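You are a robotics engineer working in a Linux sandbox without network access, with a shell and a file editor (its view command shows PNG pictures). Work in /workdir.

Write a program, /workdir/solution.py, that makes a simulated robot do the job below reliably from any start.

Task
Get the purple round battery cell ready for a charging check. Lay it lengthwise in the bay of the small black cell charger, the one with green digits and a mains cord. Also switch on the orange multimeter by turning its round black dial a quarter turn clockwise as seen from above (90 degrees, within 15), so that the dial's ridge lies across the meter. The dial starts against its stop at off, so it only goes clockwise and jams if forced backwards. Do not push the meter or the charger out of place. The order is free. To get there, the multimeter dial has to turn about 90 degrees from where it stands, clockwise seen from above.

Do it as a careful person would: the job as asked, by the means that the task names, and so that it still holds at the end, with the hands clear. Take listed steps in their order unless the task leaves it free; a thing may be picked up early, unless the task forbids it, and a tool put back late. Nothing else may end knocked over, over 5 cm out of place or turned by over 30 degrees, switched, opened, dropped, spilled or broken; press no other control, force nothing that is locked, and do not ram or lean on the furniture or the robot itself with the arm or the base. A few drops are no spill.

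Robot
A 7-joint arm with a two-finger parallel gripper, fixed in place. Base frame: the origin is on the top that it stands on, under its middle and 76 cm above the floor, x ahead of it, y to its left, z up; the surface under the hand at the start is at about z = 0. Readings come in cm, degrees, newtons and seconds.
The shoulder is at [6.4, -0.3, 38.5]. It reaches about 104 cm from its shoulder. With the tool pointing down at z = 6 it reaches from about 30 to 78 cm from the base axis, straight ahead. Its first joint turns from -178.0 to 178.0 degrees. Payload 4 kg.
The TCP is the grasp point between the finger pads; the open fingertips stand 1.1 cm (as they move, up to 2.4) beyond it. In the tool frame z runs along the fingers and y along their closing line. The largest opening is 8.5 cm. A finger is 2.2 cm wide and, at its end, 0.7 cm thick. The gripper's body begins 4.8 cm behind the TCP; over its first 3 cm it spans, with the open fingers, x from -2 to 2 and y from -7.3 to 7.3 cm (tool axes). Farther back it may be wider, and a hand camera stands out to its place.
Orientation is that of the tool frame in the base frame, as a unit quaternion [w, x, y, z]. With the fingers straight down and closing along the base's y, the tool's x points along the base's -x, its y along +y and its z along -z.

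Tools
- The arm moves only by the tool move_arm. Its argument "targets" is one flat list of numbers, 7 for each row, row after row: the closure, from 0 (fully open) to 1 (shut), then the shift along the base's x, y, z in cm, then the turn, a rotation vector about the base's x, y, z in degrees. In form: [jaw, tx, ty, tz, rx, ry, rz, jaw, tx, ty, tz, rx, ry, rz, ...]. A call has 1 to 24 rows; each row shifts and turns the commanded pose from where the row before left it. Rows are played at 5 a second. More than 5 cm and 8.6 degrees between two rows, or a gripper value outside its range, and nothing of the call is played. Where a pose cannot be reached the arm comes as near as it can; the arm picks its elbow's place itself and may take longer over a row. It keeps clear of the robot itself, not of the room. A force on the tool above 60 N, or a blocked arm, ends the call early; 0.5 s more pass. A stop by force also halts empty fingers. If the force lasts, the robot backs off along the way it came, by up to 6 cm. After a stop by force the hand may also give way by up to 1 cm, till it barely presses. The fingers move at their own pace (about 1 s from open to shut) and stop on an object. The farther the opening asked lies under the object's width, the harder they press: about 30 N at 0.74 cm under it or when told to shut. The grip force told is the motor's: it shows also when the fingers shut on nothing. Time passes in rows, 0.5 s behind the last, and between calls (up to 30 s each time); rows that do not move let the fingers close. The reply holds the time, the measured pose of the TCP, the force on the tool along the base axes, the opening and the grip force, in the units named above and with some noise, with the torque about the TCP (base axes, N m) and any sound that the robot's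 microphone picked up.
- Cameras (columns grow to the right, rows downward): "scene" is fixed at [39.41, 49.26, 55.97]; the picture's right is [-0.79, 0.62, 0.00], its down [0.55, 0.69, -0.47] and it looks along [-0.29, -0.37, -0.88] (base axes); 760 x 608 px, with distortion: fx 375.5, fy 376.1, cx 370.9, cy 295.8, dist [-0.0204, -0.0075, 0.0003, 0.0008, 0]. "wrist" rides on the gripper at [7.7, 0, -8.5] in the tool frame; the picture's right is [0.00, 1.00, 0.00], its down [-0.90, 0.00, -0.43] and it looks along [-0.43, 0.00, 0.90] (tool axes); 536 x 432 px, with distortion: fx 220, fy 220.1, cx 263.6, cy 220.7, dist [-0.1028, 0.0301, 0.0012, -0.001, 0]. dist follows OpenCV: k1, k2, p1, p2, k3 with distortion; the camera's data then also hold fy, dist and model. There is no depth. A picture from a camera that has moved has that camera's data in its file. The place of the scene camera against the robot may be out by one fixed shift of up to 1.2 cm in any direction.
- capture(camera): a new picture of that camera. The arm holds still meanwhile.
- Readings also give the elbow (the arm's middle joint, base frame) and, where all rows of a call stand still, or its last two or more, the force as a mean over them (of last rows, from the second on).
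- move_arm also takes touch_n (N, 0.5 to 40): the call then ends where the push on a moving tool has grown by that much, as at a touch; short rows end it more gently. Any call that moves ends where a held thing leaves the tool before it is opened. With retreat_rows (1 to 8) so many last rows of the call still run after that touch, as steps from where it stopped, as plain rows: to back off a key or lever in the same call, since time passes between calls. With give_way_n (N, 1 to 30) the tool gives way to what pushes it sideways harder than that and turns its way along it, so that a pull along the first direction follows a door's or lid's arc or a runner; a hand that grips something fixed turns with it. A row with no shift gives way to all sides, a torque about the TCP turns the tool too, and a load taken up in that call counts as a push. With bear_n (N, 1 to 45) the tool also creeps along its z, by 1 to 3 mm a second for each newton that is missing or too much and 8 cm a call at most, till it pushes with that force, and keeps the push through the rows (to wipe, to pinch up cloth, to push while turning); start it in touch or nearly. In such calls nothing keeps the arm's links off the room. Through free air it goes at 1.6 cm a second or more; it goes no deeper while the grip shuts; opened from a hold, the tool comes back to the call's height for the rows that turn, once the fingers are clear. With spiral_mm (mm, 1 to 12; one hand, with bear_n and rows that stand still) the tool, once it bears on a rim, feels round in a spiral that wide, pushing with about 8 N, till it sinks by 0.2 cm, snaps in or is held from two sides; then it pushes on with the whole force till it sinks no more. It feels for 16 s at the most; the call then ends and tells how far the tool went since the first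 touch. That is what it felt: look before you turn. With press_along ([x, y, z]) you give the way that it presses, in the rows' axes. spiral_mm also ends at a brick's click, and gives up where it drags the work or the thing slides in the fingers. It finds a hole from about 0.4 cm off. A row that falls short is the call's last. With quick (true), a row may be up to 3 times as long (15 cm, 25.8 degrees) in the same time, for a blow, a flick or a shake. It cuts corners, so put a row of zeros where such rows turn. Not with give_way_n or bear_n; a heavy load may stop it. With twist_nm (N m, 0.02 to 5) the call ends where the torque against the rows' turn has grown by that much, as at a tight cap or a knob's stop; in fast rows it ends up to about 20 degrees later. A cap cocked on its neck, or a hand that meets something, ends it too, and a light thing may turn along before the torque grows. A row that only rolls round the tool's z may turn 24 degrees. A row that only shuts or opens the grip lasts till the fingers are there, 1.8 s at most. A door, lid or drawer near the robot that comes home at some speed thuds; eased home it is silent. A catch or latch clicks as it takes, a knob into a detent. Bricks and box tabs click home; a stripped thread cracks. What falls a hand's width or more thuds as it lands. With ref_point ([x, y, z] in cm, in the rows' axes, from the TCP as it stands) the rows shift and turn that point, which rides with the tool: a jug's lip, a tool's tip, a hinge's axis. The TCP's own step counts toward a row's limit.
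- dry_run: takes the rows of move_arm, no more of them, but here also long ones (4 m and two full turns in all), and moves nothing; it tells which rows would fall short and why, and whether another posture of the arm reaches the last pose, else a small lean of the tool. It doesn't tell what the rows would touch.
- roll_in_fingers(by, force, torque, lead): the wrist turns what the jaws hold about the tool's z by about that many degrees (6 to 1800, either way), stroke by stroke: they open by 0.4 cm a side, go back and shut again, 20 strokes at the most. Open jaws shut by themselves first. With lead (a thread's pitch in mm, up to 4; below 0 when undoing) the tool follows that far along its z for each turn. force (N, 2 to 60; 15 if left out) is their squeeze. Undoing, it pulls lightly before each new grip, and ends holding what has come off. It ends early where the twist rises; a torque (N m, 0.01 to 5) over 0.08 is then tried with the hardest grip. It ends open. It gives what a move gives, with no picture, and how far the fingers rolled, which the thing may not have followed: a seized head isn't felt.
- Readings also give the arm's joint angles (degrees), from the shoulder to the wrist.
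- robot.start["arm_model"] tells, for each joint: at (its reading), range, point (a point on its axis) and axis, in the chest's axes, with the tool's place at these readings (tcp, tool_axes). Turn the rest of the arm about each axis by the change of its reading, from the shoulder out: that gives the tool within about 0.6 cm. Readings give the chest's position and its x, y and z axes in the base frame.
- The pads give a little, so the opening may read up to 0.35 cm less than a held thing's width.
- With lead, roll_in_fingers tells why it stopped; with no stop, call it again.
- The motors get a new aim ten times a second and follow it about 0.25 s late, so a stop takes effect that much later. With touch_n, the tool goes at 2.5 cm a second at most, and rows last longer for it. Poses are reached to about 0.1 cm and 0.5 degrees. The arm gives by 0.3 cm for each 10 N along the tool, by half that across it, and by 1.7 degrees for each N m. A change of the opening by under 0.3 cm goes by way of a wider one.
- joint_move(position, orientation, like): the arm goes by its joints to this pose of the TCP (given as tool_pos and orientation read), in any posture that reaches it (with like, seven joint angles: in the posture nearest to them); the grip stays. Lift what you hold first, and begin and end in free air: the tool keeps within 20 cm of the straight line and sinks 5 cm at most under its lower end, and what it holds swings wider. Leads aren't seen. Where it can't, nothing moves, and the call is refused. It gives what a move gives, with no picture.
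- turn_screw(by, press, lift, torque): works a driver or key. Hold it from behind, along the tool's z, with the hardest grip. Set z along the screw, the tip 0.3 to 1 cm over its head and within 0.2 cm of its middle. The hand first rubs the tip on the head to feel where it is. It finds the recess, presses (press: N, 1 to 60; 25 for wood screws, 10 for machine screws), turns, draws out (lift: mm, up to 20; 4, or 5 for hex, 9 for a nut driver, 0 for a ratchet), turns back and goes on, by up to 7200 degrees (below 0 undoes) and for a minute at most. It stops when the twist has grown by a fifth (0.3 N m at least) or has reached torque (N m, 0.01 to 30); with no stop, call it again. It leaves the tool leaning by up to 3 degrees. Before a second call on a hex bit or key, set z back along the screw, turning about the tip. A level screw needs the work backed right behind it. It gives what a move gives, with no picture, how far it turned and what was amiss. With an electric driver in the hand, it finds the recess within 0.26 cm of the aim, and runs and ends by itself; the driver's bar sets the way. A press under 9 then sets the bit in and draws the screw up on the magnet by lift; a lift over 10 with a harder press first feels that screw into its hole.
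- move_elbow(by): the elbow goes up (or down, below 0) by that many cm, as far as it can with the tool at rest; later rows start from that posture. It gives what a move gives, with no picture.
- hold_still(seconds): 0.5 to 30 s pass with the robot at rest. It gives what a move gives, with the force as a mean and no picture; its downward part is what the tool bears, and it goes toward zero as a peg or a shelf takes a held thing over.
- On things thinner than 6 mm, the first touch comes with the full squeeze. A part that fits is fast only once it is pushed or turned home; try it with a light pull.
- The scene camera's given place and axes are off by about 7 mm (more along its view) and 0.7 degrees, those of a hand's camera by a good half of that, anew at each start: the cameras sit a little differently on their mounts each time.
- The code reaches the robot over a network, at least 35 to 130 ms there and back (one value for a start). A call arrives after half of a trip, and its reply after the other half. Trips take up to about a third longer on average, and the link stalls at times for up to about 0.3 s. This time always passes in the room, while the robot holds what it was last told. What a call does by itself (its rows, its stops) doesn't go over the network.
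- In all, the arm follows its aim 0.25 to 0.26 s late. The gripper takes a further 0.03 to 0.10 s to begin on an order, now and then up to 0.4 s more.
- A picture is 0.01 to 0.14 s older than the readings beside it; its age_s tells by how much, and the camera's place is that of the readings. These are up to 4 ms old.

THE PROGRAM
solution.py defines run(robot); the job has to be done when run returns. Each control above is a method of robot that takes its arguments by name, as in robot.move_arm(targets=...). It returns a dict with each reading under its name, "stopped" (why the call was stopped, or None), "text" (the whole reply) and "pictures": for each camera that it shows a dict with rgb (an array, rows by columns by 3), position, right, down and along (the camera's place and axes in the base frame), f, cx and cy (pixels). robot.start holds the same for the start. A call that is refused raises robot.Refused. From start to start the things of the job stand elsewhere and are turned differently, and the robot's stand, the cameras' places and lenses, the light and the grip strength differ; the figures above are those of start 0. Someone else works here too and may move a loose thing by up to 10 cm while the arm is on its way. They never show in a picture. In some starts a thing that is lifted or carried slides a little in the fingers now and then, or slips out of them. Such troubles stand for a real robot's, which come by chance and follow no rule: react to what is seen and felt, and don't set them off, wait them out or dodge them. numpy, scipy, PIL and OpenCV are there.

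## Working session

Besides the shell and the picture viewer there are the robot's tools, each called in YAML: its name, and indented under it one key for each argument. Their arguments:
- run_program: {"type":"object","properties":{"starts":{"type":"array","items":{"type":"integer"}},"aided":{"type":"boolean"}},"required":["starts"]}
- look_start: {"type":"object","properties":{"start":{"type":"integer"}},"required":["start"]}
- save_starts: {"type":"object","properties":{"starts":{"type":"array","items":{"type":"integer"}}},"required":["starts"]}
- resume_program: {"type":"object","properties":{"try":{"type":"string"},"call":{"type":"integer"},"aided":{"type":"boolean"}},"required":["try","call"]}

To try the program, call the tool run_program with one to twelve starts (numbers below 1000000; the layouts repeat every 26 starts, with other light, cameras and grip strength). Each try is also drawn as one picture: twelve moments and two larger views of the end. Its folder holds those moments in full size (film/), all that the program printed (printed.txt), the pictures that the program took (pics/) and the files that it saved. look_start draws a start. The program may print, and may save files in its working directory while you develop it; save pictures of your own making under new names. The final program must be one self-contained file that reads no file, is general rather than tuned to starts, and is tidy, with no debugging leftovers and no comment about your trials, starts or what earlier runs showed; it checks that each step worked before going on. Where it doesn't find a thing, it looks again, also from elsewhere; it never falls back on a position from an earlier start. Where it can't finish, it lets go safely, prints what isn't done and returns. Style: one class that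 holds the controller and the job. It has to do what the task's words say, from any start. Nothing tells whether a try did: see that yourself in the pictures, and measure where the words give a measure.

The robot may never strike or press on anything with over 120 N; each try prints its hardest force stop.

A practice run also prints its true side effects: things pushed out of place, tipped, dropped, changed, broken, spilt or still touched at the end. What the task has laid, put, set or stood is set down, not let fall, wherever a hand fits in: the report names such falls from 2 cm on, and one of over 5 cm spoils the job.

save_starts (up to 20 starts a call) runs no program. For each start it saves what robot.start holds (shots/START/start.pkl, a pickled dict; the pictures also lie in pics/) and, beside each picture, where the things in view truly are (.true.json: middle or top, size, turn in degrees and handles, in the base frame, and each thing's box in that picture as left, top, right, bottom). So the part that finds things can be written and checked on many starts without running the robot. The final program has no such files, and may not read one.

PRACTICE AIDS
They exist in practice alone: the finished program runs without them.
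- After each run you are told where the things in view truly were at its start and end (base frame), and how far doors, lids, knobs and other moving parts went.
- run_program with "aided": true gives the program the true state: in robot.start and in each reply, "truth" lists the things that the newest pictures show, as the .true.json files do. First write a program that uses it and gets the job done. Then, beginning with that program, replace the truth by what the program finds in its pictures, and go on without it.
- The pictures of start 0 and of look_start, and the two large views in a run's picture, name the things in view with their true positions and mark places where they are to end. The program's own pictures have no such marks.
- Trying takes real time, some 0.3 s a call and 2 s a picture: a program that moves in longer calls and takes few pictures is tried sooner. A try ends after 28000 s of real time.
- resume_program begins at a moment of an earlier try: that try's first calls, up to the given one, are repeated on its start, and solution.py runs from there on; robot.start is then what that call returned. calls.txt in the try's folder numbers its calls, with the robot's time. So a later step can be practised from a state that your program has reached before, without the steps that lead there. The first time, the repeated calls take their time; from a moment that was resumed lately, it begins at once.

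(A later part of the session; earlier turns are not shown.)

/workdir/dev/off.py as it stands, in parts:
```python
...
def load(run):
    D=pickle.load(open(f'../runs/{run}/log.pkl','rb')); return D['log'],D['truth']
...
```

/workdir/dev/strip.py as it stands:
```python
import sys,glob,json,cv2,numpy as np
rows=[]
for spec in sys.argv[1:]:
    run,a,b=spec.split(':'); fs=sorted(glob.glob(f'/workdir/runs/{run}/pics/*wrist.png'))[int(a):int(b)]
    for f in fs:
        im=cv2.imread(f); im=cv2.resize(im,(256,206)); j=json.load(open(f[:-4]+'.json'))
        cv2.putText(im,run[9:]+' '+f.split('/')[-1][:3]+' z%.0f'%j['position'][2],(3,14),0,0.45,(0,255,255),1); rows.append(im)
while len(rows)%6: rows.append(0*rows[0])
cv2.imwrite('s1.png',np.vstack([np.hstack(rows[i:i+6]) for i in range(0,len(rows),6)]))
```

View /workdir/dev/s1.png

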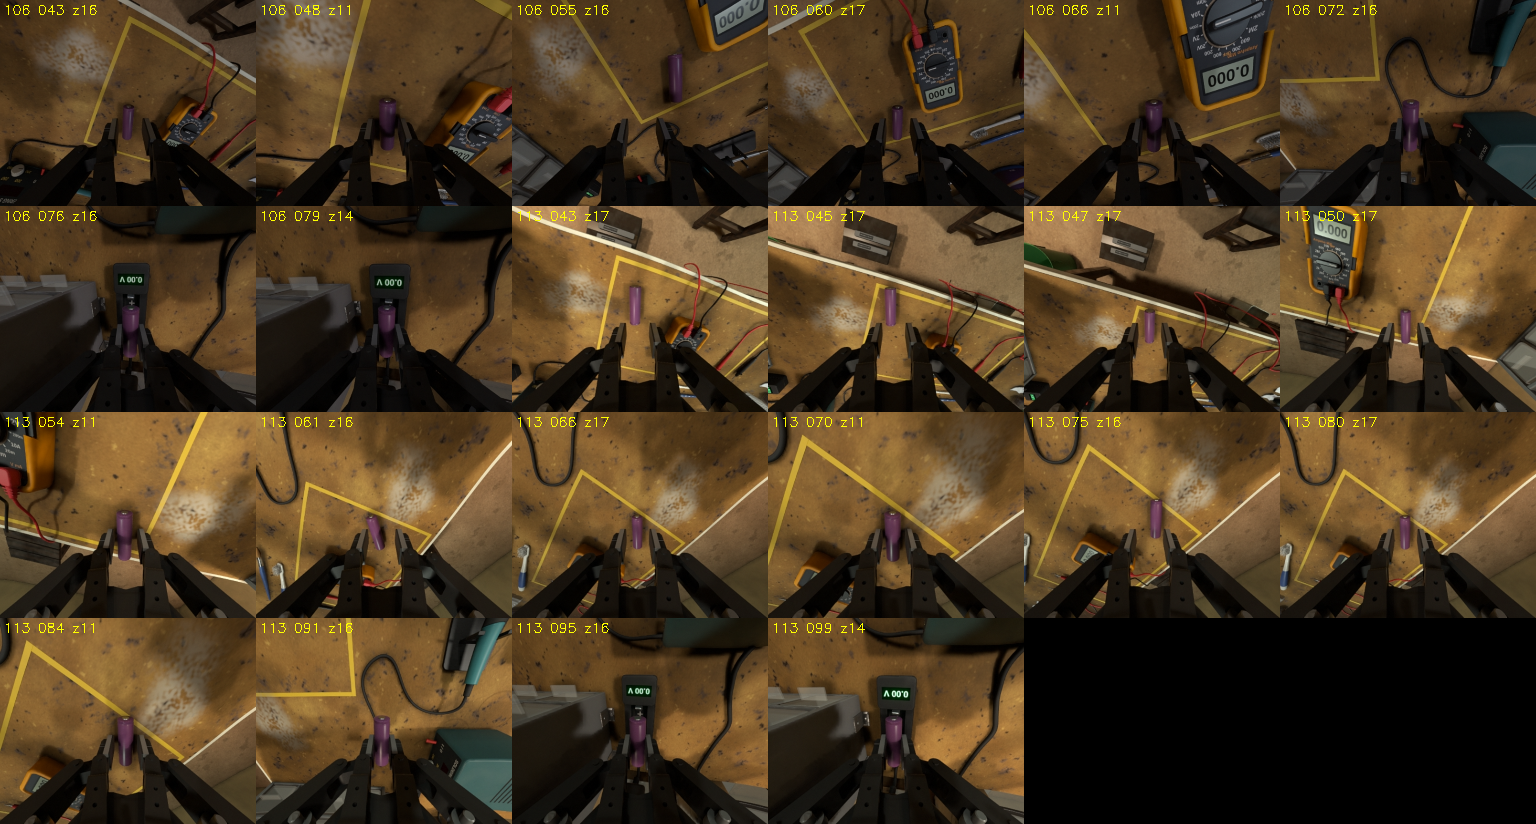

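run_program:
  starts: [116,117,118,119,120,121,122,123,124,125,126,127]
  aided: false

```text
start 116: the program ran to its end; ended at 132 s after 72 calls; force stops 0; side effects: none; picture: runs/019_start116/film.png
truly, at the start (base frame, cm): round cell middle [50.4, 13.1, 0.9], turned 48.0 degrees; cell charger bay top [29.5, 63.1, 1.0], turned 90.0 degrees; multimeter dial middle [52.9, 21.0, 2.9], turned to -0.0 degrees (shut 0.0, open 180.0); alcohol spray trigger middle [19.0, 1.9, 18.0], turned to -0.0 degrees (shut 0.0, open 20.0); test probe middle [49.0, 0.0, 0.5], turned 180.0 degrees; test probe middle [49.0, 7.0, 0.5], turned 180.0 degrees; toothbrush middle [38.0, 6.0, 0.8], turned 98.0 degrees; flux brush middle [33.5, 8.0, 0.5], turned 94.0 degrees; tissue scrap middle [45.6, -13.2, 0.2], its own corners [[46.7, -16.5, 0.1], [47.0, -11.7, 0.5], [44.0, -10.8, 0.1], [43.7, -14.3, 0.2]], 100% lying open; test lead plug middle [56.8, 21.0, 2.6], turned 90.0 degrees; multimeter middle [52.0, 21.0, 1.3], turned 90.0 degrees; alcohol spray middle [19.0, 5.0, 11.2], turned 90.0 degrees; test lead plug middle [56.8, 22.7, 2.6], turned 90.0 degrees; bright round cell middle [40.9, -18.6, 2.5], turned 70.0 degrees; folded bubble wrap middle [35.6, -13.6, 0.8], turned 73.0 degrees; card reader case lid middle [40.8, -17.5, 1.5], turned 117.0 degrees
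truly, at the end (base frame, cm): round cell middle [29.6, 63.3, 1.9], turned -90.0 degrees; cell charger bay top [29.4, 63.2, 1.0], turned 90.0 degrees; multimeter dial middle [52.9, 21.1, 2.9], turned to 90.1 degrees (shut 0.0, open 180.0); alcohol spray trigger middle [19.0, 1.9, 18.0], turned to -0.0 degrees (shut 0.0, open 20.0); test lead plug middle [56.8, 21.1, 2.6], turned 90.0 degrees; test lead plug middle [56.8, 22.8, 2.6], turned 90.0 degrees; multimeter middle [52.0, 21.1, 1.3], turned 90.0 degrees; test probe middle [49.0, 7.0, 0.5], turned 180.0 degrees; toothbrush middle [38.0, 6.0, 0.8], turned 98.0 degrees; flux brush middle [33.5, 8.0, 0.5], turned 94.0 degrees; test probe middle [49.0, 0.0, 0.5], turned 180.0 degrees; alcohol spray middle [19.0, 5.0, 11.2], turned 90.0 degrees; soldering iron middle [25.0, 26.4, 2.5], turned -90.0 degrees; soldering iron stand middle [25.0, 25.0, 1.9], turned -90.0 degrees; test lead middle [63.5, 8.7, -4.7]; soldering iron cord middle [33.5, 40.5, 0.5]
truly, parts that move: multimeter dial turns from 0 (shut) to 180 (open) degrees: -0 at the start, -0 to 90.1 on the way, 90.1 at the end; alcohol spray trigger turns from 0 (shut) to 20 (open) degrees: -0 at the start, -0 to -0 on the way, -0 at the end; top left small parts cabinet drawer slides from 0 (shut) to 125 (open) mm: 0 at the start, 0 to 0 on the way, 0 at the end; soldering heat dial turns from -100 (shut) to 100 (open) degrees: -100 at the start, -100 to -100 on the way, -100 at the end; second left small parts cabinet drawer slides from 0 (shut) to 125 (open) mm: 0 at the start, 0 to 0 on the way, 0 at the end; top second small parts cabinet drawer slides from 0 (shut) to 125 (open) mm: 0 at the start, 0 to 0 on the way, 0 at the end; second second small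 parts cabinet drawer slides from 0 (shut) to 125 (open) mm: 0 at the start, 0 to 0 on the way, 0 at the end; third left small parts cabinet drawer slides from 0 (shut) to 125 (open) mm: 0 at the start, 0 to 0 on the way, 0 at the end
Done: the meter is on and the cell lies in the charger.

start 117: the program ran to its end; ended at 187 s after 96 calls; force stops 0; side effects: none; picture: runs/019_start117/film.png
truly, at the start (base frame, cm): round cell middle [48.9, 20.7, 0.9], turned 83.0 degrees; cell charger bay top [29.5, 53.1, 1.0], turned 90.0 degrees; multimeter dial middle [52.9, 11.0, 2.9], turned to -0.0 degrees (shut 0.0, open 180.0); test lead plug middle [56.7, 12.7, 2.6], turned 90.0 degrees; test lead plug middle [56.7, 11.0, 2.6], turned 90.0 degrees; multimeter middle [52.0, 11.0, 1.3], turned 90.0 degrees; top second small parts cabinet drawer middle [46.3, 55.7, 21.5], slid to 0.0 (shut 0.0, open 12.5); top left small parts cabinet drawer middle [39.4, 55.7, 21.5], slid to 0.0 (shut 0.0, open 12.5); soldering iron cord middle [33.4, 30.5, 0.5]; soldering iron middle [25.0, 16.4, 2.5], turned -90.0 degrees; top third small parts cabinet drawer middle [53.3, 55.7, 21.5], slid to 0.0 (shut 0.0, open 12.5); soldering station switch middle [28.0, 33.6, 1.5], turned to -22.0 degrees (shut -22.0, open 22.0); top right small parts cabinet drawer middle [60.2, 55.7, 21.5], slid to 0.0 (shut 0.0, open 12.5); soldering iron stand middle [25.0, 15.0, 1.9], turned -90.0 degrees; second second small parts cabinet drawer middle [46.3, 55.7, 15.2], slid to 0.0 (shut 0.0, open 12.5); test probe middle [49.0, -3.0, 0.5], turned -180.0 degrees
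truly, at the end (base frame, cm): round cell middle [29.4, 53.3, 1.9], turned -90.0 degrees; cell charger bay top [29.4, 53.2, 1.0], turned 90.0 degrees; multimeter dial middle [52.9, 11.0, 2.9], turned to 90.2 degrees (shut 0.0, open 180.0); test lead plug middle [56.8, 12.7, 2.6], turned 90.0 degrees; test lead plug middle [56.8, 11.0, 2.6], turned 90.0 degrees; multimeter middle [52.0, 11.0, 1.3], turned 90.0 degrees; soldering iron middle [25.0, 16.4, 2.5], turned -90.0 degrees; test probe middle [49.0, -3.0, 0.5], turned 180.0 degrees; soldering iron cord middle [33.4, 30.5, 0.5]; flux brush middle [33.5, -2.0, 0.5], turned 94.0 degrees; soldering iron stand middle [25.0, 15.0, 1.9], turned -90.0 degrees; toothbrush middle [38.0, -4.0, 0.8], turned 98.0 degrees; soldering station switch middle [28.0, 33.6, 1.5], turned to -22.0 degrees (shut -22.0, open 22.0); alcohol spray middle [19.0, -5.0, 11.2], turned 90.0 degrees; test probe middle [49.0, -10.0, 0.5], turned 180.0 degrees; top second small parts cabinet drawer middle [46.3, 55.7, 21.5], slid to 0.0 (shut 0.0, open 12.5)
truly, parts that move: multimeter dial turns from 0 (shut) to 180 (open) degrees: -0 at the start, -0 to 90.2 on the way, 90.2 at the end; top second small parts cabinet drawer slides from 0 (shut) to 125 (open) mm: 0 at the start, 0 to 0 on the way, 0 at the end; top left small parts cabinet drawer slides from 0 (shut) to 125 (open) mm: 0 at the start, 0 to 0 on the way, 0 at the end; top third small parts cabinet drawer slides from 0 (shut) to 125 (open) mm: 0 at the start, 0 to 0 on the way, 0 at the end; soldering station switch turns from -22 (shut) to 22 (open) degrees: -22 at the start, -22 to -22 on the way, -22 at the end; top right small parts cabinet drawer slides from 0 (shut) to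 125 (open) mm: 0 at the start, 0 to 0 on the way, 0 at the end; second second small parts cabinet drawer slides from 0 (shut) to 125 (open) mm: 0 at the start, 0 to 0 on the way, 0 at the end; second left small parts cabinet drawer slides from 0 (shut) to 125 (open) mm: 0 at the start, 0 to 0 on the way, 0 at the end
Done: the meter is on and the cell lies in the charger.

start 118: the program ran to its end; ended at 137 s after 73 calls; force stops 0; side effects: none; picture: runs/019_start118/film.png
truly, at the start (base frame, cm): round cell middle [49.9, 23.3, 0.9], turned -144.0 degrees; cell charger bay top [29.5, 58.1, 1.0], turned 90.0 degrees; multimeter dial middle [52.9, 16.0, 2.9], turned to -0.0 degrees (shut 0.0, open 180.0); test lead plug middle [56.7, 17.7, 2.6], turned 90.0 degrees; test lead plug middle [56.7, 16.0, 2.6], turned 90.0 degrees; multimeter middle [52.0, 16.0, 1.3], turned 90.0 degrees; top second small parts cabinet drawer middle [46.3, 60.7, 21.5], slid to 0.0 (shut 0.0, open 12.5); top third small parts cabinet drawer middle [53.3, 60.7, 21.5], slid to 0.0 (shut 0.0, open 12.5); soldering iron cord middle [33.4, 35.5, 0.5]; top left small parts cabinet drawer middle [39.4, 60.7, 21.5], slid to 0.0 (shut 0.0, open 12.5); top right small parts cabinet drawer middle [60.2, 60.7, 21.5], slid to 0.0 (shut 0.0, open 12.5); soldering iron middle [25.0, 21.4, 2.5], turned -90.0 degrees; second second small parts cabinet drawer middle [46.3, 60.7, 15.2], slid to 0.0 (shut 0.0, open 12.5); second third small parts cabinet drawer middle [53.3, 60.7, 15.2], slid to 0.0 (shut 0.0, open 12.5); soldering station switch middle [28.0, 38.6, 1.5], turned to -22.0 degrees (shut -22.0, open 22.0); second left small parts cabinet drawer middle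 [39.4, 60.7, 15.2], slid to 0.0 (shut 0.0, open 12.5)
truly, at the end (base frame, cm): round cell middle [29.3, 58.3, 1.9], turned -91.0 degrees; cell charger bay top [29.3, 58.2, 1.0], turned 89.0 degrees; multimeter dial middle [52.9, 16.0, 2.9], turned to 89.9 degrees (shut 0.0, open 180.0); test lead plug middle [56.8, 16.0, 2.6], turned 90.0 degrees; test lead plug middle [56.8, 17.7, 2.6], turned 90.0 degrees; multimeter middle [52.0, 16.0, 1.3], turned 90.0 degrees; test probe middle [49.0, 2.0, 0.5], turned 180.0 degrees; flux brush middle [33.5, 3.0, 0.5], turned 94.0 degrees; toothbrush middle [38.0, 1.0, 0.8], turned 98.0 degrees; soldering iron middle [25.0, 21.4, 2.5], turned -90.0 degrees; alcohol spray middle [19.0, 0.0, 11.2], turned 90.0 degrees; test probe middle [49.0, -5.0, 0.5], turned 180.0 degrees; soldering iron stand middle [25.0, 20.0, 1.9], turned -90.0 degrees; soldering iron cord middle [33.4, 35.5, 0.5]; test lead middle [63.5, 3.7, -4.7]
truly, parts that move: multimeter dial turns from 0 (shut) to 180 (open) degrees: -0 at the start, -0.8 to 89.9 on the way, 89.9 at the end; top second small parts cabinet drawer slides from 0 (shut) to 125 (open) mm: 0 at the start, 0 to 0 on the way, 0 at the end; top third small parts cabinet drawer slides from 0 (shut) to 125 (open) mm: 0 at the start, 0 to 0 on the way, 0 at the end; top left small parts cabinet drawer slides from 0 (shut) to 125 (open) mm: 0 at the start, 0 to 0 on the way, 0 at the end; top right small parts cabinet drawer slides from 0 (shut) to 125 (open) mm: 0 at the start, 0 to 0 on the way, 0 at the end; second second small parts cabinet drawer slides from 0 (shut) to 125 (open) mm: 0 at the start, 0 to 0 on the way, 0 at the end; second third small parts cabinet drawer slides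 from 0 (shut) to 125 (open) mm: 0 at the start, 0 to 0 on the way, 0 at the end; soldering station switch turns from -22 (shut) to 22 (open) degrees: -22 at the start, -22 to -22 on the way, -22 at the end
Done: the meter is on and the cell lies in the charger.

start 119: the program ran to its end; ended at 148 s after 87 calls; force stops 0; side effects: none; picture: runs/019_start119/film.png
truly, at the start (base frame, cm): round cell middle [43.8, 19.5, 0.9], turned -24.0 degrees; cell charger bay top [29.5, 53.1, 1.0], turned 90.0 degrees; multimeter dial middle [52.9, 11.0, 2.9], turned to -0.0 degrees (shut 0.0, open 180.0); test lead plug middle [56.8, 11.0, 2.6], turned 90.0 degrees; test lead plug middle [56.8, 12.7, 2.6], turned 90.0 degrees; multimeter middle [52.0, 11.0, 1.3], turned 90.0 degrees; test probe middle [49.0, -3.0, 0.5], turned 180.0 degrees; test probe middle [49.0, -10.0, 0.5], turned 180.0 degrees; toothbrush middle [38.0, -4.0, 0.8], turned 98.0 degrees; flux brush middle [33.5, -2.0, 0.5], turned 94.0 degrees; test lead middle [63.4, -1.3, -4.6]; tissue scrap middle [45.6, -23.2, 0.2], its own corners [[46.7, -26.5, 0.1], [47.0, -21.7, 0.5], [44.0, -20.8, 0.1], [43.7, -24.3, 0.2]], 100% lying open
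truly, at the end (base frame, cm): round cell middle [29.5, 53.3, 1.9], turned -90.0 degrees; cell charger bay top [29.5, 53.2, 1.0], turned 90.0 degrees; multimeter dial middle [52.9, 11.2, 2.9], turned to 89.4 degrees (shut 0.0, open 180.0); test lead plug middle [56.7, 12.8, 2.6], turned 90.0 degrees; test lead plug middle [56.7, 11.1, 2.6], turned 90.0 degrees; multimeter middle [52.0, 11.2, 1.3], turned 90.0 degrees; soldering iron middle [25.0, 16.4, 2.5], turned -90.0 degrees; test probe middle [49.0, -3.0, 0.5], turned 180.0 degrees; soldering iron cord middle [33.5, 30.5, 0.5]; flux brush middle [33.5, -2.0, 0.5], turned 94.0 degrees; soldering iron stand middle [25.0, 15.0, 1.9], turned -90.0 degrees; toothbrush middle [38.0, -4.0, 0.8], turned 98.0 degrees; soldering station switch middle [28.0, 33.6, 1.5], turned to -22.0 degrees (shut -22.0, open 22.0); alcohol spray middle [19.0, -5.0, 11.2], turned 90.0 degrees; test probe middle [49.0, -10.0, 0.5], turned 180.0 degrees; top second small parts cabinet drawer middle [46.3, 55.7, 21.5], slid to 0.0 (shut 0.0, open 12.5)
truly, parts that move: multimeter dial turns from 0 (shut) to 180 (open) degrees: -0 at the start, -0.5 to 89.7 on the way, 89.4 at the end; soldering station switch turns from -22 (shut) to 22 (open) degrees: -22 at the start, -22 to -22 on the way, -22 at the end; top second small parts cabinet drawer slides from 0 (shut) to 125 (open) mm: 0 at the start, 0 to 0 on the way, 0 at the end; top left small parts cabinet drawer slides from 0 (shut) to 125 (open) mm: 0 at the start, 0 to 0 on the way, 0 at the end; second left small parts cabinet drawer slides from 0 (shut) to 125 (open) mm: 0 at the start, 0 to 0 on the way, 0 at the end; soldering heat dial turns from -100 (shut) to 100 (open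) degrees: -100 at the start, -100 to -100 on the way, -100 at the end; second second small parts cabinet drawer slides from 0 (shut) to 125 (open) mm: 0 at the start, 0 to 0 on the way, 0 at the end; third left small parts cabinet drawer slides from 0 (shut) to 125 (open) mm: 0 at the start, 0 to 0 on the way, 0 at the end
Done: the meter is on and the cell lies in the charger.

start 120: the program ran to its end; ended at 135 s after 71 calls; force stops 0; side effects: none; picture: runs/019_start120/film.png
truly, at the start (base frame, cm): round cell middle [62.7, 26.7, 0.9], turned 87.0 degrees; cell charger bay top [29.5, 53.1, 1.0], turned 90.0 degrees; multimeter dial middle [52.9, 11.0, 2.9], turned to -0.0 degrees (shut 0.0, open 180.0); test lead plug middle [56.8, 12.7, 2.6], turned 90.0 degrees; multimeter middle [52.0, 11.0, 1.3], turned 90.0 degrees; test lead plug middle [56.8, 11.0, 2.6], turned 90.0 degrees; soldering iron middle [25.0, 16.4, 2.5], turned -90.0 degrees; soldering iron stand middle [25.0, 15.0, 1.9], turned -90.0 degrees; soldering iron cord middle [33.5, 30.5, 0.5]; flux brush middle [33.5, -2.0, 0.5], turned 94.0 degrees; alcohol spray trigger middle [19.0, -8.1, 18.0], turned to -0.0 degrees (shut 0.0, open 20.0); test probe middle [49.0, -3.0, 0.5], turned 180.0 degrees; toothbrush middle [38.0, -4.0, 0.8], turned 98.0 degrees; alcohol spray middle [19.0, -5.0, 11.2], turned 90.0 degrees; soldering station switch middle [28.0, 33.6, 1.5], turned to -22.0 degrees (shut -22.0, open 22.0); soldering heat dial middle [27.7, 38.5, 2.4], turned to -100.0 degrees (shut -100.0, open 100.0)
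truly, at the end (base frame, cm): round cell middle [29.6, 53.3, 1.9], turned -90.0 degrees; cell charger bay top [29.5, 53.2, 1.0], turned 90.0 degrees; multimeter dial middle [52.9, 11.1, 2.9], turned to 90.5 degrees (shut 0.0, open 180.0); test lead plug middle [56.7, 12.8, 2.6], turned 91.0 degrees; test lead plug middle [56.8, 11.1, 2.6], turned 91.0 degrees; multimeter middle [52.0, 11.1, 1.3], turned 91.0 degrees; soldering iron middle [25.0, 16.4, 2.5], turned -90.0 degrees; alcohol spray trigger middle [19.0, -8.1, 18.0], turned to -0.0 degrees (shut 0.0, open 20.0); test probe middle [49.0, -3.0, 0.5], turned 180.0 degrees; soldering iron cord middle [33.5, 30.5, 0.5]; flux brush middle [33.5, -2.0, 0.5], turned 94.0 degrees; soldering iron stand middle [25.0, 15.0, 1.9], turned -90.0 degrees; toothbrush middle [38.0, -4.0, 0.8], turned 98.0 degrees; alcohol spray middle [19.0, -5.0, 11.2], turned 90.0 degrees; test probe middle [49.0, -10.0, 0.5], turned 180.0 degrees; top second small parts cabinet drawer middle [46.3, 55.7, 21.5], slid to 0.0 (shut 0.0, open 12.5)
truly, parts that move: multimeter dial turns from 0 (shut) to 180 (open) degrees: -0 at the start, -0.1 to 90.6 on the way, 90.5 at the end; alcohol spray trigger turns from 0 (shut) to 20 (open) degrees: -0 at the start, -0 to -0 on the way, -0 at the end; soldering station switch turns from -22 (shut) to 22 (open) degrees: -22 at the start, -22 to -22 on the way, -22 at the end; soldering heat dial turns from -100 (shut) to 100 (open) degrees: -100 at the start, -100 to -100 on the way, -100 at the end; top second small parts cabinet drawer slides from 0 (shut) to 125 (open) mm: 0 at the start, 0 to 0 on the way, 0 at the end; top left small parts cabinet drawer slides from 0 (shut) to 125 (open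) mm: 0 at the start, 0 to 0 on the way, 0 at the end; second left small parts cabinet drawer slides from 0 (shut) to 125 (open) mm: 0 at the start, 0 to 0 on the way, 0 at the end; second second small parts cabinet drawer slides from 0 (shut) to 125 (open) mm: 0 at the start, 0 to 0 on the way, 0 at the end
Done: the meter is on and the cell lies in the charger.

start 121: the program ran to its end; ended at 136 s after 78 calls; force stops 0; side effects: none; picture: runs/019_start121/film.png
truly, at the start (base frame, cm): round cell middle [60.9, 25.4, 0.9], turned -14.0 degrees; cell charger bay top [29.5, 58.1, 1.0], turned 90.0 degrees; multimeter dial middle [52.9, 16.0, 2.9], turned to -0.0 degrees (shut 0.0, open 180.0); test lead plug middle [56.7, 16.0, 2.6], turned 90.0 degrees; test lead plug middle [56.7, 17.7, 2.6], turned 90.0 degrees; multimeter middle [52.0, 16.0, 1.3], turned 90.0 degrees; alcohol spray trigger middle [19.0, -3.1, 18.0], turned to -0.0 degrees (shut 0.0, open 20.0); test probe middle [49.0, 2.0, 0.5], turned -180.0 degrees; toothbrush middle [38.0, 1.0, 0.8], turned 98.0 degrees; test probe middle [49.0, -5.0, 0.5], turned 180.0 degrees; flux brush middle [33.5, 3.0, 0.5], turned 94.0 degrees; alcohol spray middle [19.0, 0.0, 11.2], turned 90.0 degrees
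truly, at the end (base frame, cm): round cell middle [29.5, 58.3, 1.9], turned -90.0 degrees; cell charger bay top [29.4, 58.2, 1.0], turned 90.0 degrees; multimeter dial middle [53.0, 15.9, 2.9], turned to 89.8 degrees (shut 0.0, open 180.0); test lead plug middle [56.8, 15.9, 2.6], turned 90.0 degrees; test lead plug middle [56.8, 17.6, 2.6], turned 90.0 degrees; multimeter middle [52.1, 15.9, 1.3], turned 90.0 degrees; alcohol spray trigger middle [19.0, -3.1, 18.0], turned to -0.0 degrees (shut 0.0, open 20.0); test probe middle [49.0, 2.0, 0.5], turned 180.0 degrees; flux brush middle [33.5, 3.0, 0.5], turned 94.0 degrees; toothbrush middle [38.0, 1.0, 0.8], turned 98.0 degrees; soldering iron middle [25.0, 21.4, 2.5], turned -90.0 degrees; alcohol spray middle [19.0, 0.0, 11.2], turned 90.0 degrees; test probe middle [49.0, -5.0, 0.5], turned 180.0 degrees; soldering iron stand middle [25.0, 20.0, 1.9], turned -90.0 degrees; soldering iron cord middle [33.4, 35.5, 0.5]; soldering station switch middle [28.0, 38.6, 1.5], turned to -22.0 degrees (shut -22.0, open 22.0)
truly, parts that move: multimeter dial turns from 0 (shut) to 180 (open) degrees: -0 at the start, -0 to 89.8 on the way, 89.8 at the end; alcohol spray trigger turns from 0 (shut) to 20 (open) degrees: -0 at the start, -0 to -0 on the way, -0 at the end; soldering station switch turns from -22 (shut) to 22 (open) degrees: -22 at the start, -22 to -22 on the way, -22 at the end; top left small parts cabinet drawer slides from 0 (shut) to 125 (open) mm: 0 at the start, 0 to 0 on the way, 0 at the end; second left small parts cabinet drawer slides from 0 (shut) to 125 (open) mm: 0 at the start, 0 to 0 on the way, 0 at the end; soldering heat dial turns from -100 (shut) to 100 (open) degrees: -100 at the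 start, -100 to -100 on the way, -100 at the end; top second small parts cabinet drawer slides from 0 (shut) to 125 (open) mm: 0 at the start, 0 to 0 on the way, 0 at the end; second second small parts cabinet drawer slides from 0 (shut) to 125 (open) mm: 0 at the start, 0 to 0 on the way, 0 at the end
Done: the meter is on and the cell lies in the charger.

start 122: the program ran to its end; ended at 149 s after 79 calls; force stops 0; side effects: none; picture: runs/019_start122/film.png
truly, at the start (base frame, cm): round cell middle [47.3, 18.6, 0.9], turned -163.0 degrees; cell charger bay top [29.5, 53.1, 1.0], turned 90.0 degrees; multimeter dial middle [52.9, 11.0, 2.9], turned to -0.0 degrees (shut 0.0, open 180.0); test lead plug middle [56.8, 11.0, 2.6], turned 90.0 degrees; test probe middle [49.0, -3.0, 0.5], turned 180.0 degrees; test lead plug middle [56.8, 12.7, 2.6], turned 90.0 degrees; alcohol spray trigger middle [19.0, -8.1, 18.0], turned to -0.0 degrees (shut 0.0, open 20.0); multimeter middle [52.0, 11.0, 1.3], turned 90.0 degrees; test probe middle [49.0, -10.0, 0.5], turned 180.0 degrees; toothbrush middle [38.0, -4.0, 0.8], turned 98.0 degrees; flux brush middle [33.5, -2.0, 0.5], turned 94.0 degrees; alcohol spray middle [19.0, -5.0, 11.2], turned 90.0 degrees; tissue scrap middle [45.6, -23.2, 0.2], its own corners [[46.7, -26.5, 0.1], [47.0, -21.7, 0.5], [44.0, -20.8, 0.1], [43.7, -24.3, 0.2]], 100% lying open; test lead middle [63.4, -1.3, -4.6]
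truly, at the end (base frame, cm): round cell middle [29.6, 53.3, 1.9], turned -90.0 degrees; cell charger bay top [29.4, 53.2, 1.0], turned 90.0 degrees; multimeter dial middle [52.9, 11.0, 2.9], turned to 90.3 degrees (shut 0.0, open 180.0); test lead plug middle [56.8, 12.7, 2.6], turned 90.0 degrees; test lead plug middle [56.8, 11.0, 2.6], turned 90.0 degrees; multimeter middle [52.0, 11.0, 1.3], turned 90.0 degrees; soldering iron middle [25.0, 16.4, 2.5], turned -90.0 degrees; alcohol spray trigger middle [19.0, -8.1, 18.0], turned to -0.0 degrees (shut 0.0, open 20.0); test probe middle [49.0, -3.0, 0.5], turned 180.0 degrees; soldering iron cord middle [33.5, 30.5, 0.5]; flux brush middle [33.5, -2.0, 0.5], turned 94.0 degrees; soldering iron stand middle [25.0, 15.0, 1.9], turned -90.0 degrees; toothbrush middle [38.0, -4.0, 0.8], turned 98.0 degrees; alcohol spray middle [19.0, -5.0, 11.2], turned 90.0 degrees; test probe middle [49.0, -10.0, 0.5], turned 180.0 degrees; top second small parts cabinet drawer middle [46.3, 55.7, 21.5], slid to 0.0 (shut 0.0, open 12.5)
truly, parts that move: multimeter dial turns from 0 (shut) to 180 (open) degrees: -0 at the start, -0.3 to 90.3 on the way, 90.3 at the end; alcohol spray trigger turns from 0 (shut) to 20 (open) degrees: -0 at the start, -0 to -0 on the way, -0 at the end; top second small parts cabinet drawer slides from 0 (shut) to 125 (open) mm: 0 at the start, 0 to 0 on the way, 0 at the end; top left small parts cabinet drawer slides from 0 (shut) to 125 (open) mm: 0 at the start, 0 to 0 on the way, 0 at the end; soldering station switch turns from -22 (shut) to 22 (open) degrees: -22 at the start, -22 to -22 on the way, -22 at the end; second left small parts cabinet drawer slides from 0 (shut) to 125 (open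) mm: 0 at the start, 0 to 0 on the way, 0 at the end; soldering heat dial turns from -100 (shut) to 100 (open) degrees: -100 at the start, -100 to -100 on the way, -100 at the end; second second small parts cabinet drawer slides from 0 (shut) to 125 (open) mm: 0 at the start, 0 to 0 on the way, 0 at the end
Done: the meter is on and the cell lies in the charger.

start 123: the program ran to its end; ended at 129 s after 68 calls; force stops 0; side effects: none; picture: runs/019_start123/film.png
truly, at the start (base frame, cm): round cell middle [60.1, 19.5, 0.9], turned -11.0 degrees; cell charger bay top [29.5, 48.1, 1.0], turned 90.0 degrees; multimeter dial middle [52.9, 6.0, 2.9], turned to -0.0 degrees (shut 0.0, open 180.0); test lead plug middle [56.7, 7.7, 2.6], turned 90.0 degrees; test lead plug middle [56.7, 6.0, 2.6], turned 90.0 degrees; multimeter middle [52.0, 6.0, 1.3], turned 90.0 degrees; alcohol spray trigger middle [19.0, -13.1, 18.0], turned to -0.0 degrees (shut 0.0, open 20.0); soldering iron middle [25.0, 11.4, 2.5], turned -90.0 degrees; soldering iron cord middle [33.4, 25.5, 0.5]; soldering iron stand middle [25.0, 10.0, 1.9], turned -90.0 degrees; flux brush middle [33.5, -7.0, 0.5], turned 94.0 degrees; alcohol spray middle [19.0, -10.0, 11.2], turned 90.0 degrees; soldering station switch middle [28.0, 28.6, 1.5], turned to -22.0 degrees (shut -22.0, open 22.0); test probe middle [49.0, -8.0, 0.5], turned -180.0 degrees; toothbrush middle [38.0, -9.0, 0.8], turned 98.0 degrees; top left small parts cabinet drawer middle [39.4, 50.7, 21.5], slid to 0.0 (shut 0.0, open 12.5)
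truly, at the end (base frame, cm): round cell middle [29.4, 48.3, 1.9], turned -90.0 degrees; cell charger bay top [29.4, 48.1, 1.0], turned 90.0 degrees; multimeter dial middle [52.9, 6.0, 2.9], turned to 89.7 degrees (shut 0.0, open 180.0); test lead plug middle [56.7, 7.6, 2.6], turned 90.0 degrees; test lead plug middle [56.7, 5.9, 2.6], turned 90.0 degrees; multimeter middle [52.0, 6.0, 1.3], turned 90.0 degrees; soldering iron cord middle [33.4, 25.5, 0.5]; soldering iron middle [25.0, 11.4, 2.5], turned -90.0 degrees; top second small parts cabinet drawer middle [46.3, 50.7, 21.5], slid to 0.0 (shut 0.0, open 12.5); top left small parts cabinet drawer middle [39.4, 50.7, 21.5], slid to 0.0 (shut 0.0, open 12.5); top third small parts cabinet drawer middle [53.3, 50.7, 21.5], slid to 0.0 (shut 0.0, open 12.5); soldering iron stand middle [25.0, 10.0, 1.9], turned -90.0 degrees; second second small parts cabinet drawer middle [46.3, 50.7, 15.2], slid to 0.0 (shut 0.0, open 12.5); soldering heat dial middle [27.7, 33.5, 2.4], turned to -100.0 degrees (shut -100.0, open 100.0); second left small parts cabinet drawer middle [39.4, 50.7, 15.2], slid to 0.0 (shut 0.0, open 12.5); top right small parts cabinet drawer middle [60.2, 50.7, 21.5], slid to 0.0 (shut 0.0, open 12.5)
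truly, parts that move: multimeter dial turns from 0 (shut) to 180 (open) degrees: -0 at the start, -0 to 89.7 on the way, 89.7 at the end; alcohol spray trigger turns from 0 (shut) to 20 (open) degrees: -0 at the start, -0 to -0 on the way, -0 at the end; soldering station switch turns from -22 (shut) to 22 (open) degrees: -22 at the start, -22 to -22 on the way, -22 at the end; top left small parts cabinet drawer slides from 0 (shut) to 125 (open) mm: 0 at the start, 0 to 0 on the way, 0 at the end; top second small parts cabinet drawer slides from 0 (shut) to 125 (open) mm: 0 at the start, 0 to 0 on the way, 0 at the end; top third small parts cabinet drawer slides from 0 (shut) to 125 (open) mm: 0 at the start, 0 to 0 on the way, 0 at the end; top right small parts cabinet drawer slides from 0 (shut) to 125 (open) mm: 0 at the start, 0 to 0 on the way, 0 at the end; second second small parts cabinet drawer slides from 0 (shut) to 125 (open) mm: 0 at the start, 0 to 0 on the way, 0 at the end
Done: the meter is on and the cell lies in the charger.

start 124: the program ran to its end; ended at 126 s after 68 calls; force stops 0; side effects: none; picture: runs/019_start124/film.png
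truly, at the start (base frame, cm): round cell middle [42.9, 23.6, 0.9], turned -85.0 degrees; cell charger bay top [29.5, 53.1, 1.0], turned 90.0 degrees; multimeter dial middle [52.9, 11.0, 2.9], turned to -0.0 degrees (shut 0.0, open 180.0); test lead plug middle [56.7, 11.0, 2.6], turned 90.0 degrees; test probe middle [49.0, -3.0, 0.5], turned -180.0 degrees; test lead plug middle [56.7, 12.7, 2.6], turned 90.0 degrees; test probe middle [49.0, -10.0, 0.5], turned 180.0 degrees; multimeter middle [52.0, 11.0, 1.3], turned 90.0 degrees; toothbrush middle [38.0, -4.0, 0.8], turned 98.0 degrees; flux brush middle [33.5, -2.0, 0.5], turned 94.0 degrees; test lead middle [63.4, -1.3, -4.6]; tissue scrap middle [45.7, -23.1, 0.2], its own corners [[46.7, -26.4, 0.1], [47.1, -21.7, 0.5], [44.0, -20.7, 0.1], [43.7, -24.3, 0.2]], 100% lying open; flat screwdriver middle [46.6, -29.4, 0.7], turned 115.0 degrees
truly, at the end (base frame, cm): round cell middle [29.4, 53.3, 1.9], turned -90.0 degrees; cell charger bay top [29.4, 53.2, 1.0], turned 90.0 degrees; multimeter dial middle [52.9, 11.0, 2.9], turned to 90.7 degrees (shut 0.0, open 180.0); test lead plug middle [56.7, 12.7, 2.6], turned 91.0 degrees; test lead plug middle [56.7, 11.0, 2.6], turned 91.0 degrees; multimeter middle [52.0, 11.0, 1.3], turned 91.0 degrees; soldering iron middle [25.0, 16.4, 2.5], turned -90.0 degrees; test probe middle [49.0, -3.0, 0.5], turned 180.0 degrees; soldering iron cord middle [33.4, 30.5, 0.5]; flux brush middle [33.5, -2.0, 0.5], turned 94.0 degrees; soldering iron stand middle [25.0, 15.0, 1.9], turned -90.0 degrees; toothbrush middle [38.0, -4.0, 0.8], turned 98.0 degrees; alcohol spray middle [19.0, -5.0, 11.2], turned 90.0 degrees; test probe middle [49.0, -10.0, 0.5],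 turned 180.0 degrees; top second small parts cabinet drawer middle [46.3, 55.7, 21.5], slid to 0.0 (shut 0.0, open 12.5); top left small parts cabinet drawer middle [39.4, 55.7, 21.5], slid to 0.0 (shut 0.0, open 12.5)
truly, parts that move: multimeter dial turns from 0 (shut) to 180 (open) degrees: -0 at the start, -0.3 to 90.8 on the way, 90.7 at the end; soldering station switch turns from -22 (shut) to 22 (open) degrees: -22 at the start, -22 to -22 on the way, -22 at the end; top second small parts cabinet drawer slides from 0 (shut) to 125 (open) mm: 0 at the start, 0 to 0 on the way, 0 at the end; top left small parts cabinet drawer slides from 0 (shut) to 125 (open) mm: 0 at the start, 0 to 0 on the way, 0 at the end; second left small parts cabinet drawer slides from 0 (shut) to 125 (open) mm: 0 at the start, 0 to 0 on the way, 0 at the end; soldering heat dial turns from -100 (shut) to 100 (open) degrees: -100 at the start, -100 to -100 on the way, -100 at the end; second second small parts cabinet drawer slides from 0 (shut) to 125 (open) mm: 0 at the start, 0 to 0 on the way, 0 at the end; third left small parts cabinet drawer slides from 0 (shut) to 125 (open) mm: 0 at the start, 0 to 0 on the way, 0 at the end
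Done: the meter is on and the cell lies in the charger.

start 125: the program ran to its end; ended at 139 s after 72 calls; force stops 0; side effects: none; picture: runs/019_start125/film.png
truly, at the start (base frame, cm): round cell middle [56.8, 30.7, 0.9], turned -152.0 degrees; cell charger bay top [29.5, 58.1, 1.0], turned 90.0 degrees; multimeter dial middle [52.9, 16.0, 2.9], turned to -0.0 degrees (shut 0.0, open 180.0); soldering station middle [21.0, 42.0, 4.0], turned 90.0 degrees; top left small parts cabinet drawer middle [39.4, 60.7, 21.5], slid to 0.0 (shut 0.0, open 12.5); soldering heat dial middle [27.7, 43.5, 2.4], turned to -100.0 degrees (shut -100.0, open 100.0); soldering station switch middle [28.0, 38.6, 1.5], turned to -22.0 degrees (shut -22.0, open 22.0); second left small parts cabinet drawer middle [39.4, 60.7, 15.2], slid to 0.0 (shut 0.0, open 12.5); soldering station plug middle [18.0, 68.8, 7.0], turned 0.0 degrees; soldering station cord middle [17.3, 58.7, 0.7]; cell charger sprung contact middle [29.5, 54.8, 2.0], slid to -0.0 (shut 0.0, open 0.4); cell charger middle [29.5, 56.5, 1.3], turned 0.0 degrees; top second small parts cabinet drawer middle [46.3, 60.7, 21.5], slid to 0.0 (shut 0.0, open 12.5); soldering iron middle [25.0, 21.4, 2.5], turned -90.0 degrees; third left small parts cabinet drawer middle [39.4, 60.7, 8.9], slid to 0.0 (shut 0.0, open 12.5); cell charger plug middle [29.5, 68.8, 7.0], turned 0.0 degrees
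truly, at the end (base frame, cm): round cell middle [29.6, 58.3, 1.9], turned -90.0 degrees; cell charger bay top [29.5, 58.2, 1.0], turned 90.0 degrees; multimeter dial middle [52.9, 15.9, 2.9], turned to 89.6 degrees (shut 0.0, open 180.0); test lead plug middle [56.8, 15.9, 2.6], turned 90.0 degrees; test lead plug middle [56.8, 17.6, 2.6], turned 90.0 degrees; multimeter middle [52.0, 15.9, 1.3], turned 90.0 degrees; test probe middle [49.0, 2.0, 0.5], turned 180.0 degrees; flux brush middle [33.5, 3.0, 0.5], turned 94.0 degrees; toothbrush middle [38.0, 1.0, 0.8], turned 98.0 degrees; soldering iron middle [25.0, 21.4, 2.5], turned -90.0 degrees; alcohol spray middle [19.0, 0.0, 11.2], turned 90.0 degrees; test probe middle [49.0, -5.0, 0.5], turned 180.0 degrees; soldering iron stand middle [25.0, 20.0, 1.9], turned -90.0 degrees; soldering iron cord middle [33.4, 35.5, 0.5]; soldering station switch middle [28.0, 38.6, 1.5], turned to -22.0 degrees (shut -22.0, open 22.0); test lead middle [63.5, 3.7, -4.7]
truly, parts that move: multimeter dial turns from 0 (shut) to 180 (open) degrees: -0 at the start, -0.1 to 89.9 on the way, 89.6 at the end; top left small parts cabinet drawer slides from 0 (shut) to 125 (open) mm: 0 at the start, 0 to 0 on the way, 0 at the end; soldering heat dial turns from -100 (shut) to 100 (open) degrees: -100 at the start, -100 to -100 on the way, -100 at the end; soldering station switch turns from -22 (shut) to 22 (open) degrees: -22 at the start, -22 to -22 on the way, -22 at the end; second left small parts cabinet drawer slides from 0 (shut) to 125 (open) mm: 0 at the start, 0 to 0 on the way, 0 at the end; cell charger sprung contact slides from 0 (shut) to 4 (open) mm: -0 at the start, -0 to 1.9 on the way, 1.8 at the end; top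 second small parts cabinet drawer slides from 0 (shut) to 125 (open) mm: 0 at the start, 0 to 0 on the way, 0 at the end; third left small parts cabinet drawer slides from 0 (shut) to 125 (open) mm: 0 at the start, 0 to 0 on the way, 0 at the end
Done: the meter is on and the cell lies in the charger.

start 126: the program ran to its end; ended at 128 s after 73 calls; force stops 0; side effects: none; picture: runs/019_start126/film.png
truly, at the start (base frame, cm): round cell middle [60.1, 24.2, 0.9], turned -79.0 degrees; cell charger bay top [29.5, 53.1, 1.0], turned 90.0 degrees; multimeter dial middle [52.9, 11.0, 2.9], turned to -0.0 degrees (shut 0.0, open 180.0); test lead plug middle [56.7, 12.7, 2.6], turned 90.0 degrees; test lead plug middle [56.7, 11.0, 2.6], turned 90.0 degrees; multimeter middle [52.0, 11.0, 1.3], turned 90.0 degrees; soldering iron cord middle [33.4, 30.5, 0.5]; soldering iron middle [25.0, 16.4, 2.5], turned -90.0 degrees; top second small parts cabinet drawer middle [46.3, 55.7, 21.5], slid to 0.0 (shut 0.0, open 12.5); top third small parts cabinet drawer middle [53.3, 55.7, 21.5], slid to 0.0 (shut 0.0, open 12.5); top left small parts cabinet drawer middle [39.4, 55.7, 21.5], slid to 0.0 (shut 0.0, open 12.5); soldering station switch middle [28.0, 33.6, 1.5], turned to -22.0 degrees (shut -22.0, open 22.0); soldering iron stand middle [25.0, 15.0, 1.9], turned -90.0 degrees; second second small parts cabinet drawer middle [46.3, 55.7, 15.2], slid to 0.0 (shut 0.0, open 12.5); top right small parts cabinet drawer middle [60.2, 55.7, 21.5], slid to 0.0 (shut 0.0, open 12.5); soldering heat dial middle [27.7, 38.5, 2.4], turned to -100.0 degrees (shut -100.0, open 100.0)
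truly, at the end (base frame, cm): round cell middle [29.4, 53.3, 1.9], turned -91.0 degrees; cell charger bay top [29.2, 53.2, 1.0], turned 89.0 degrees; multimeter dial middle [52.9, 10.9, 2.9], turned to 90.1 degrees (shut 0.0, open 180.0); test lead plug middle [56.7, 12.6, 2.6], turned 90.0 degrees; test lead plug middle [56.7, 10.9, 2.6], turned 90.0 degrees; multimeter middle [52.0, 10.9, 1.3], turned 90.0 degrees; soldering iron middle [25.0, 16.4, 2.5], turned -90.0 degrees; test probe middle [49.0, -3.0, 0.5], turned 180.0 degrees; soldering iron cord middle [33.4, 30.5, 0.5]; flux brush middle [33.5, -2.0, 0.5], turned 94.0 degrees; soldering iron stand middle [25.0, 15.0, 1.9], turned -90.0 degrees; toothbrush middle [38.0, -4.0, 0.8], turned 98.0 degrees; alcohol spray middle [19.0, -5.0, 11.2], turned 90.0 degrees; test probe middle [49.0, -10.0, 0.5], turned 180.0 degrees; top second small parts cabinet drawer middle [46.3, 55.7, 21.5], slid to 0.0 (shut 0.0, open 12.5); top left small parts cabinet drawer middle [39.4, 55.7, 21.5], slid to 0.0 (shut 0.0, open 12.5)
truly, parts that move: multimeter dial turns from 0 (shut) to 180 (open) degrees: -0 at the start, -0 to 90.2 on the way, 90.1 at the end; top second small parts cabinet drawer slides from 0 (shut) to 125 (open) mm: 0 at the start, 0 to 0 on the way, 0 at the end; top third small parts cabinet drawer slides from 0 (shut) to 125 (open) mm: 0 at the start, 0 to 0 on the way, 0 at the end; top left small parts cabinet drawer slides from 0 (shut) to 125 (open) mm: 0 at the start, 0 to 0 on the way, 0 at the end; soldering station switch turns from -22 (shut) to 22 (open) degrees: -22 at the start, -22 to -22 on the way, -22 at the end; second second small parts cabinet drawer slides from 0 (shut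) to 125 (open) mm: 0 at the start, 0 to 0 on the way, 0 at the end; top right small parts cabinet drawer slides from 0 (shut) to 125 (open) mm: 0 at the start, 0 to 0 on the way, 0 at the end; soldering heat dial turns from -100 (shut) to 100 (open) degrees: -100 at the start, -100 to -100 on the way, -100 at the end
Done: the meter is on and the cell lies in the charger.

start 127: the program ran to its end; ended at 175 s after 91 calls; force stops 0; side effects: none; picture: runs/019_start127/film.png
truly, at the start (base frame, cm): round cell middle [45.2, 3.1, 0.9], turned 45.0 degrees; cell charger bay top [29.5, 53.1, 1.0], turned 90.0 degrees; multimeter dial middle [52.9, 11.0, 2.9], turned to -0.0 degrees (shut 0.0, open 180.0); test lead plug middle [56.7, 11.0, 2.6], turned 90.0 degrees; test lead plug middle [56.7, 12.7, 2.6], turned 90.0 degrees; multimeter middle [52.0, 11.0, 1.3], turned 90.0 degrees; test probe middle [49.0, -3.0, 0.5], turned -180.0 degrees; flux brush middle [33.5, -2.0, 0.5], turned 94.0 degrees; toothbrush middle [38.0, -4.0, 0.8], turned 98.0 degrees; soldering iron middle [25.0, 16.4, 2.5], turned -90.0 degrees; alcohol spray middle [19.0, -5.0, 11.2], turned 90.0 degrees; soldering iron stand middle [25.0, 15.0, 1.9], turned -90.0 degrees; test probe middle [49.0, -10.0, 0.5], turned 180.0 degrees
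truly, at the end (base frame, cm): round cell middle [29.5, 53.3, 1.9], turned -90.0 degrees; cell charger bay top [29.5, 53.2, 1.0], turned 90.0 degrees; multimeter dial middle [52.9, 10.9, 2.9], turned to 90.7 degrees (shut 0.0, open 180.0); test lead plug middle [56.8, 12.6, 2.6], turned 90.0 degrees; test lead plug middle [56.8, 10.9, 2.6], turned 90.0 degrees; multimeter middle [52.0, 10.9, 1.3], turned 90.0 degrees; soldering iron middle [25.0, 16.4, 2.5], turned -90.0 degrees; test probe middle [49.0, -3.0, 0.5], turned 180.0 degrees; soldering iron cord middle [33.4, 30.5, 0.5]; flux brush middle [33.5, -2.0, 0.5], turned 94.0 degrees; soldering iron stand middle [25.0, 15.0, 1.9], turned -90.0 degrees; toothbrush middle [38.0, -4.0, 0.8], turned 98.0 degrees; soldering station switch middle [28.0, 33.6, 1.5], turned to -22.0 degrees (shut -22.0, open 22.0); alcohol spray middle [19.0, -5.0, 11.2], turned 90.0 degrees; test probe middle [49.0, -10.0, 0.5], turned 180.0 degrees; top second small parts cabinet drawer middle [46.3, 55.7, 21.5], slid to 0.0 (shut 0.0, open 12.5)
truly, parts that move: multimeter dial turns from 0 (shut) to 180 (open) degrees: -0 at the start, -0 to 90.7 on the way, 90.7 at the end; top second small parts cabinet drawer slides from 0 (shut) to 125 (open) mm: 0 at the start, 0 to 0 on the way, 0 at the end; top left small parts cabinet drawer slides from 0 (shut) to 125 (open) mm: 0 at the start, 0 to 0 on the way, 0 at the end; soldering station switch turns from -22 (shut) to 22 (open) degrees: -22 at the start, -22 to -22 on the way, -22 at the end; second left small parts cabinet drawer slides from 0 (shut) to 125 (open) mm: 0 at the start, 0 to 0 on the way, 0 at the end; soldering heat dial turns from -100 (shut) to 100 (open)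 degrees: -100 at the start, -100 to -100 on the way, -100 at the end; second second small parts cabinet drawer slides from 0 (shut) to 125 (open) mm: 0 at the start, 0 to 0 on the way, 0 at the end; third left small parts cabinet drawer slides from 0 (shut) to 125 (open) mm: 0 at the start, 0 to 0 on the way, 0 at the end
Done: the meter is on and the cell lies in the charger.
```

```bash
cd /workdir/dev; cat > grasps.py <<'E'
import sys,glob,json
for b in sys.argv[1:]:
  for d in sorted(glob.glob(f'/workdir/runs/{b}_start*')):
    z=[json.load(open(f))['position'][2] for f in sorted(glob.glob(d+'/pics/*wrist.json'))]
    print(d.split('start')[1],'pics',len(z),'down at cell',sum(v<12.2 for v in z), ' '.join('%.0f'%v for v in z[8:]) if len(z)>17 else '')
E
python grasps.py 018 019; python strip.py 019_start117:8:20 019_start119:8:14 019_start127:8:20
```

```text
104 pics 17 down at cell 1 
105 pics 17 down at cell 1 
106 pics 19 down at cell 2 16 11 16 17 11 16 16 14 16 16 18
107 pics 17 down at cell 1 
108 pics 17 down at cell 1 
109 pics 16 down at cell 1 
110 pics 18 down at cell 1 17 17 17 11 16 16 14 16 16 17
111 pics 16 down at cell 1 
112 pics 18 down at cell 1 17 16 17 11 16 16 14 16 16 18
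113 pics 25 down at cell 3 17 17 17 17 11 16 17 11 16 17 11 16 16 14 16 16 18
114 pics 17 down at cell 1 
115 pics 16 down at cell 1 
116 pics 17 down at cell 1 
117 pics 25 down at cell 3 17 11 16 16 17 11 16 17 16 17 11 16 16 14 16 16 17
118 pics 18 down at cell 1 17 17 17 11 16 16 14 16 16 18
119 pics 20 down at cell 2 16 11 16 17 17 11 16 16 14 16 16 17
120 pics 17 down at cell 1 
121 pics 19 down at cell 2 17 11 16 16 11 16 16 14 16 16 18
122 pics 20 down at cell 1 17 16 17 11 16 15 14 14 14 16 16 18
123 pics 16 down at cell 1 
124 pics 16 down at cell 1 
125 pics 17 down at cell 1 
126 pics 16 down at cell 1 
127 pics 23 down at cell 2 18 18 18 17 11 16 17 16 11 16 16 14 16 16 17
```

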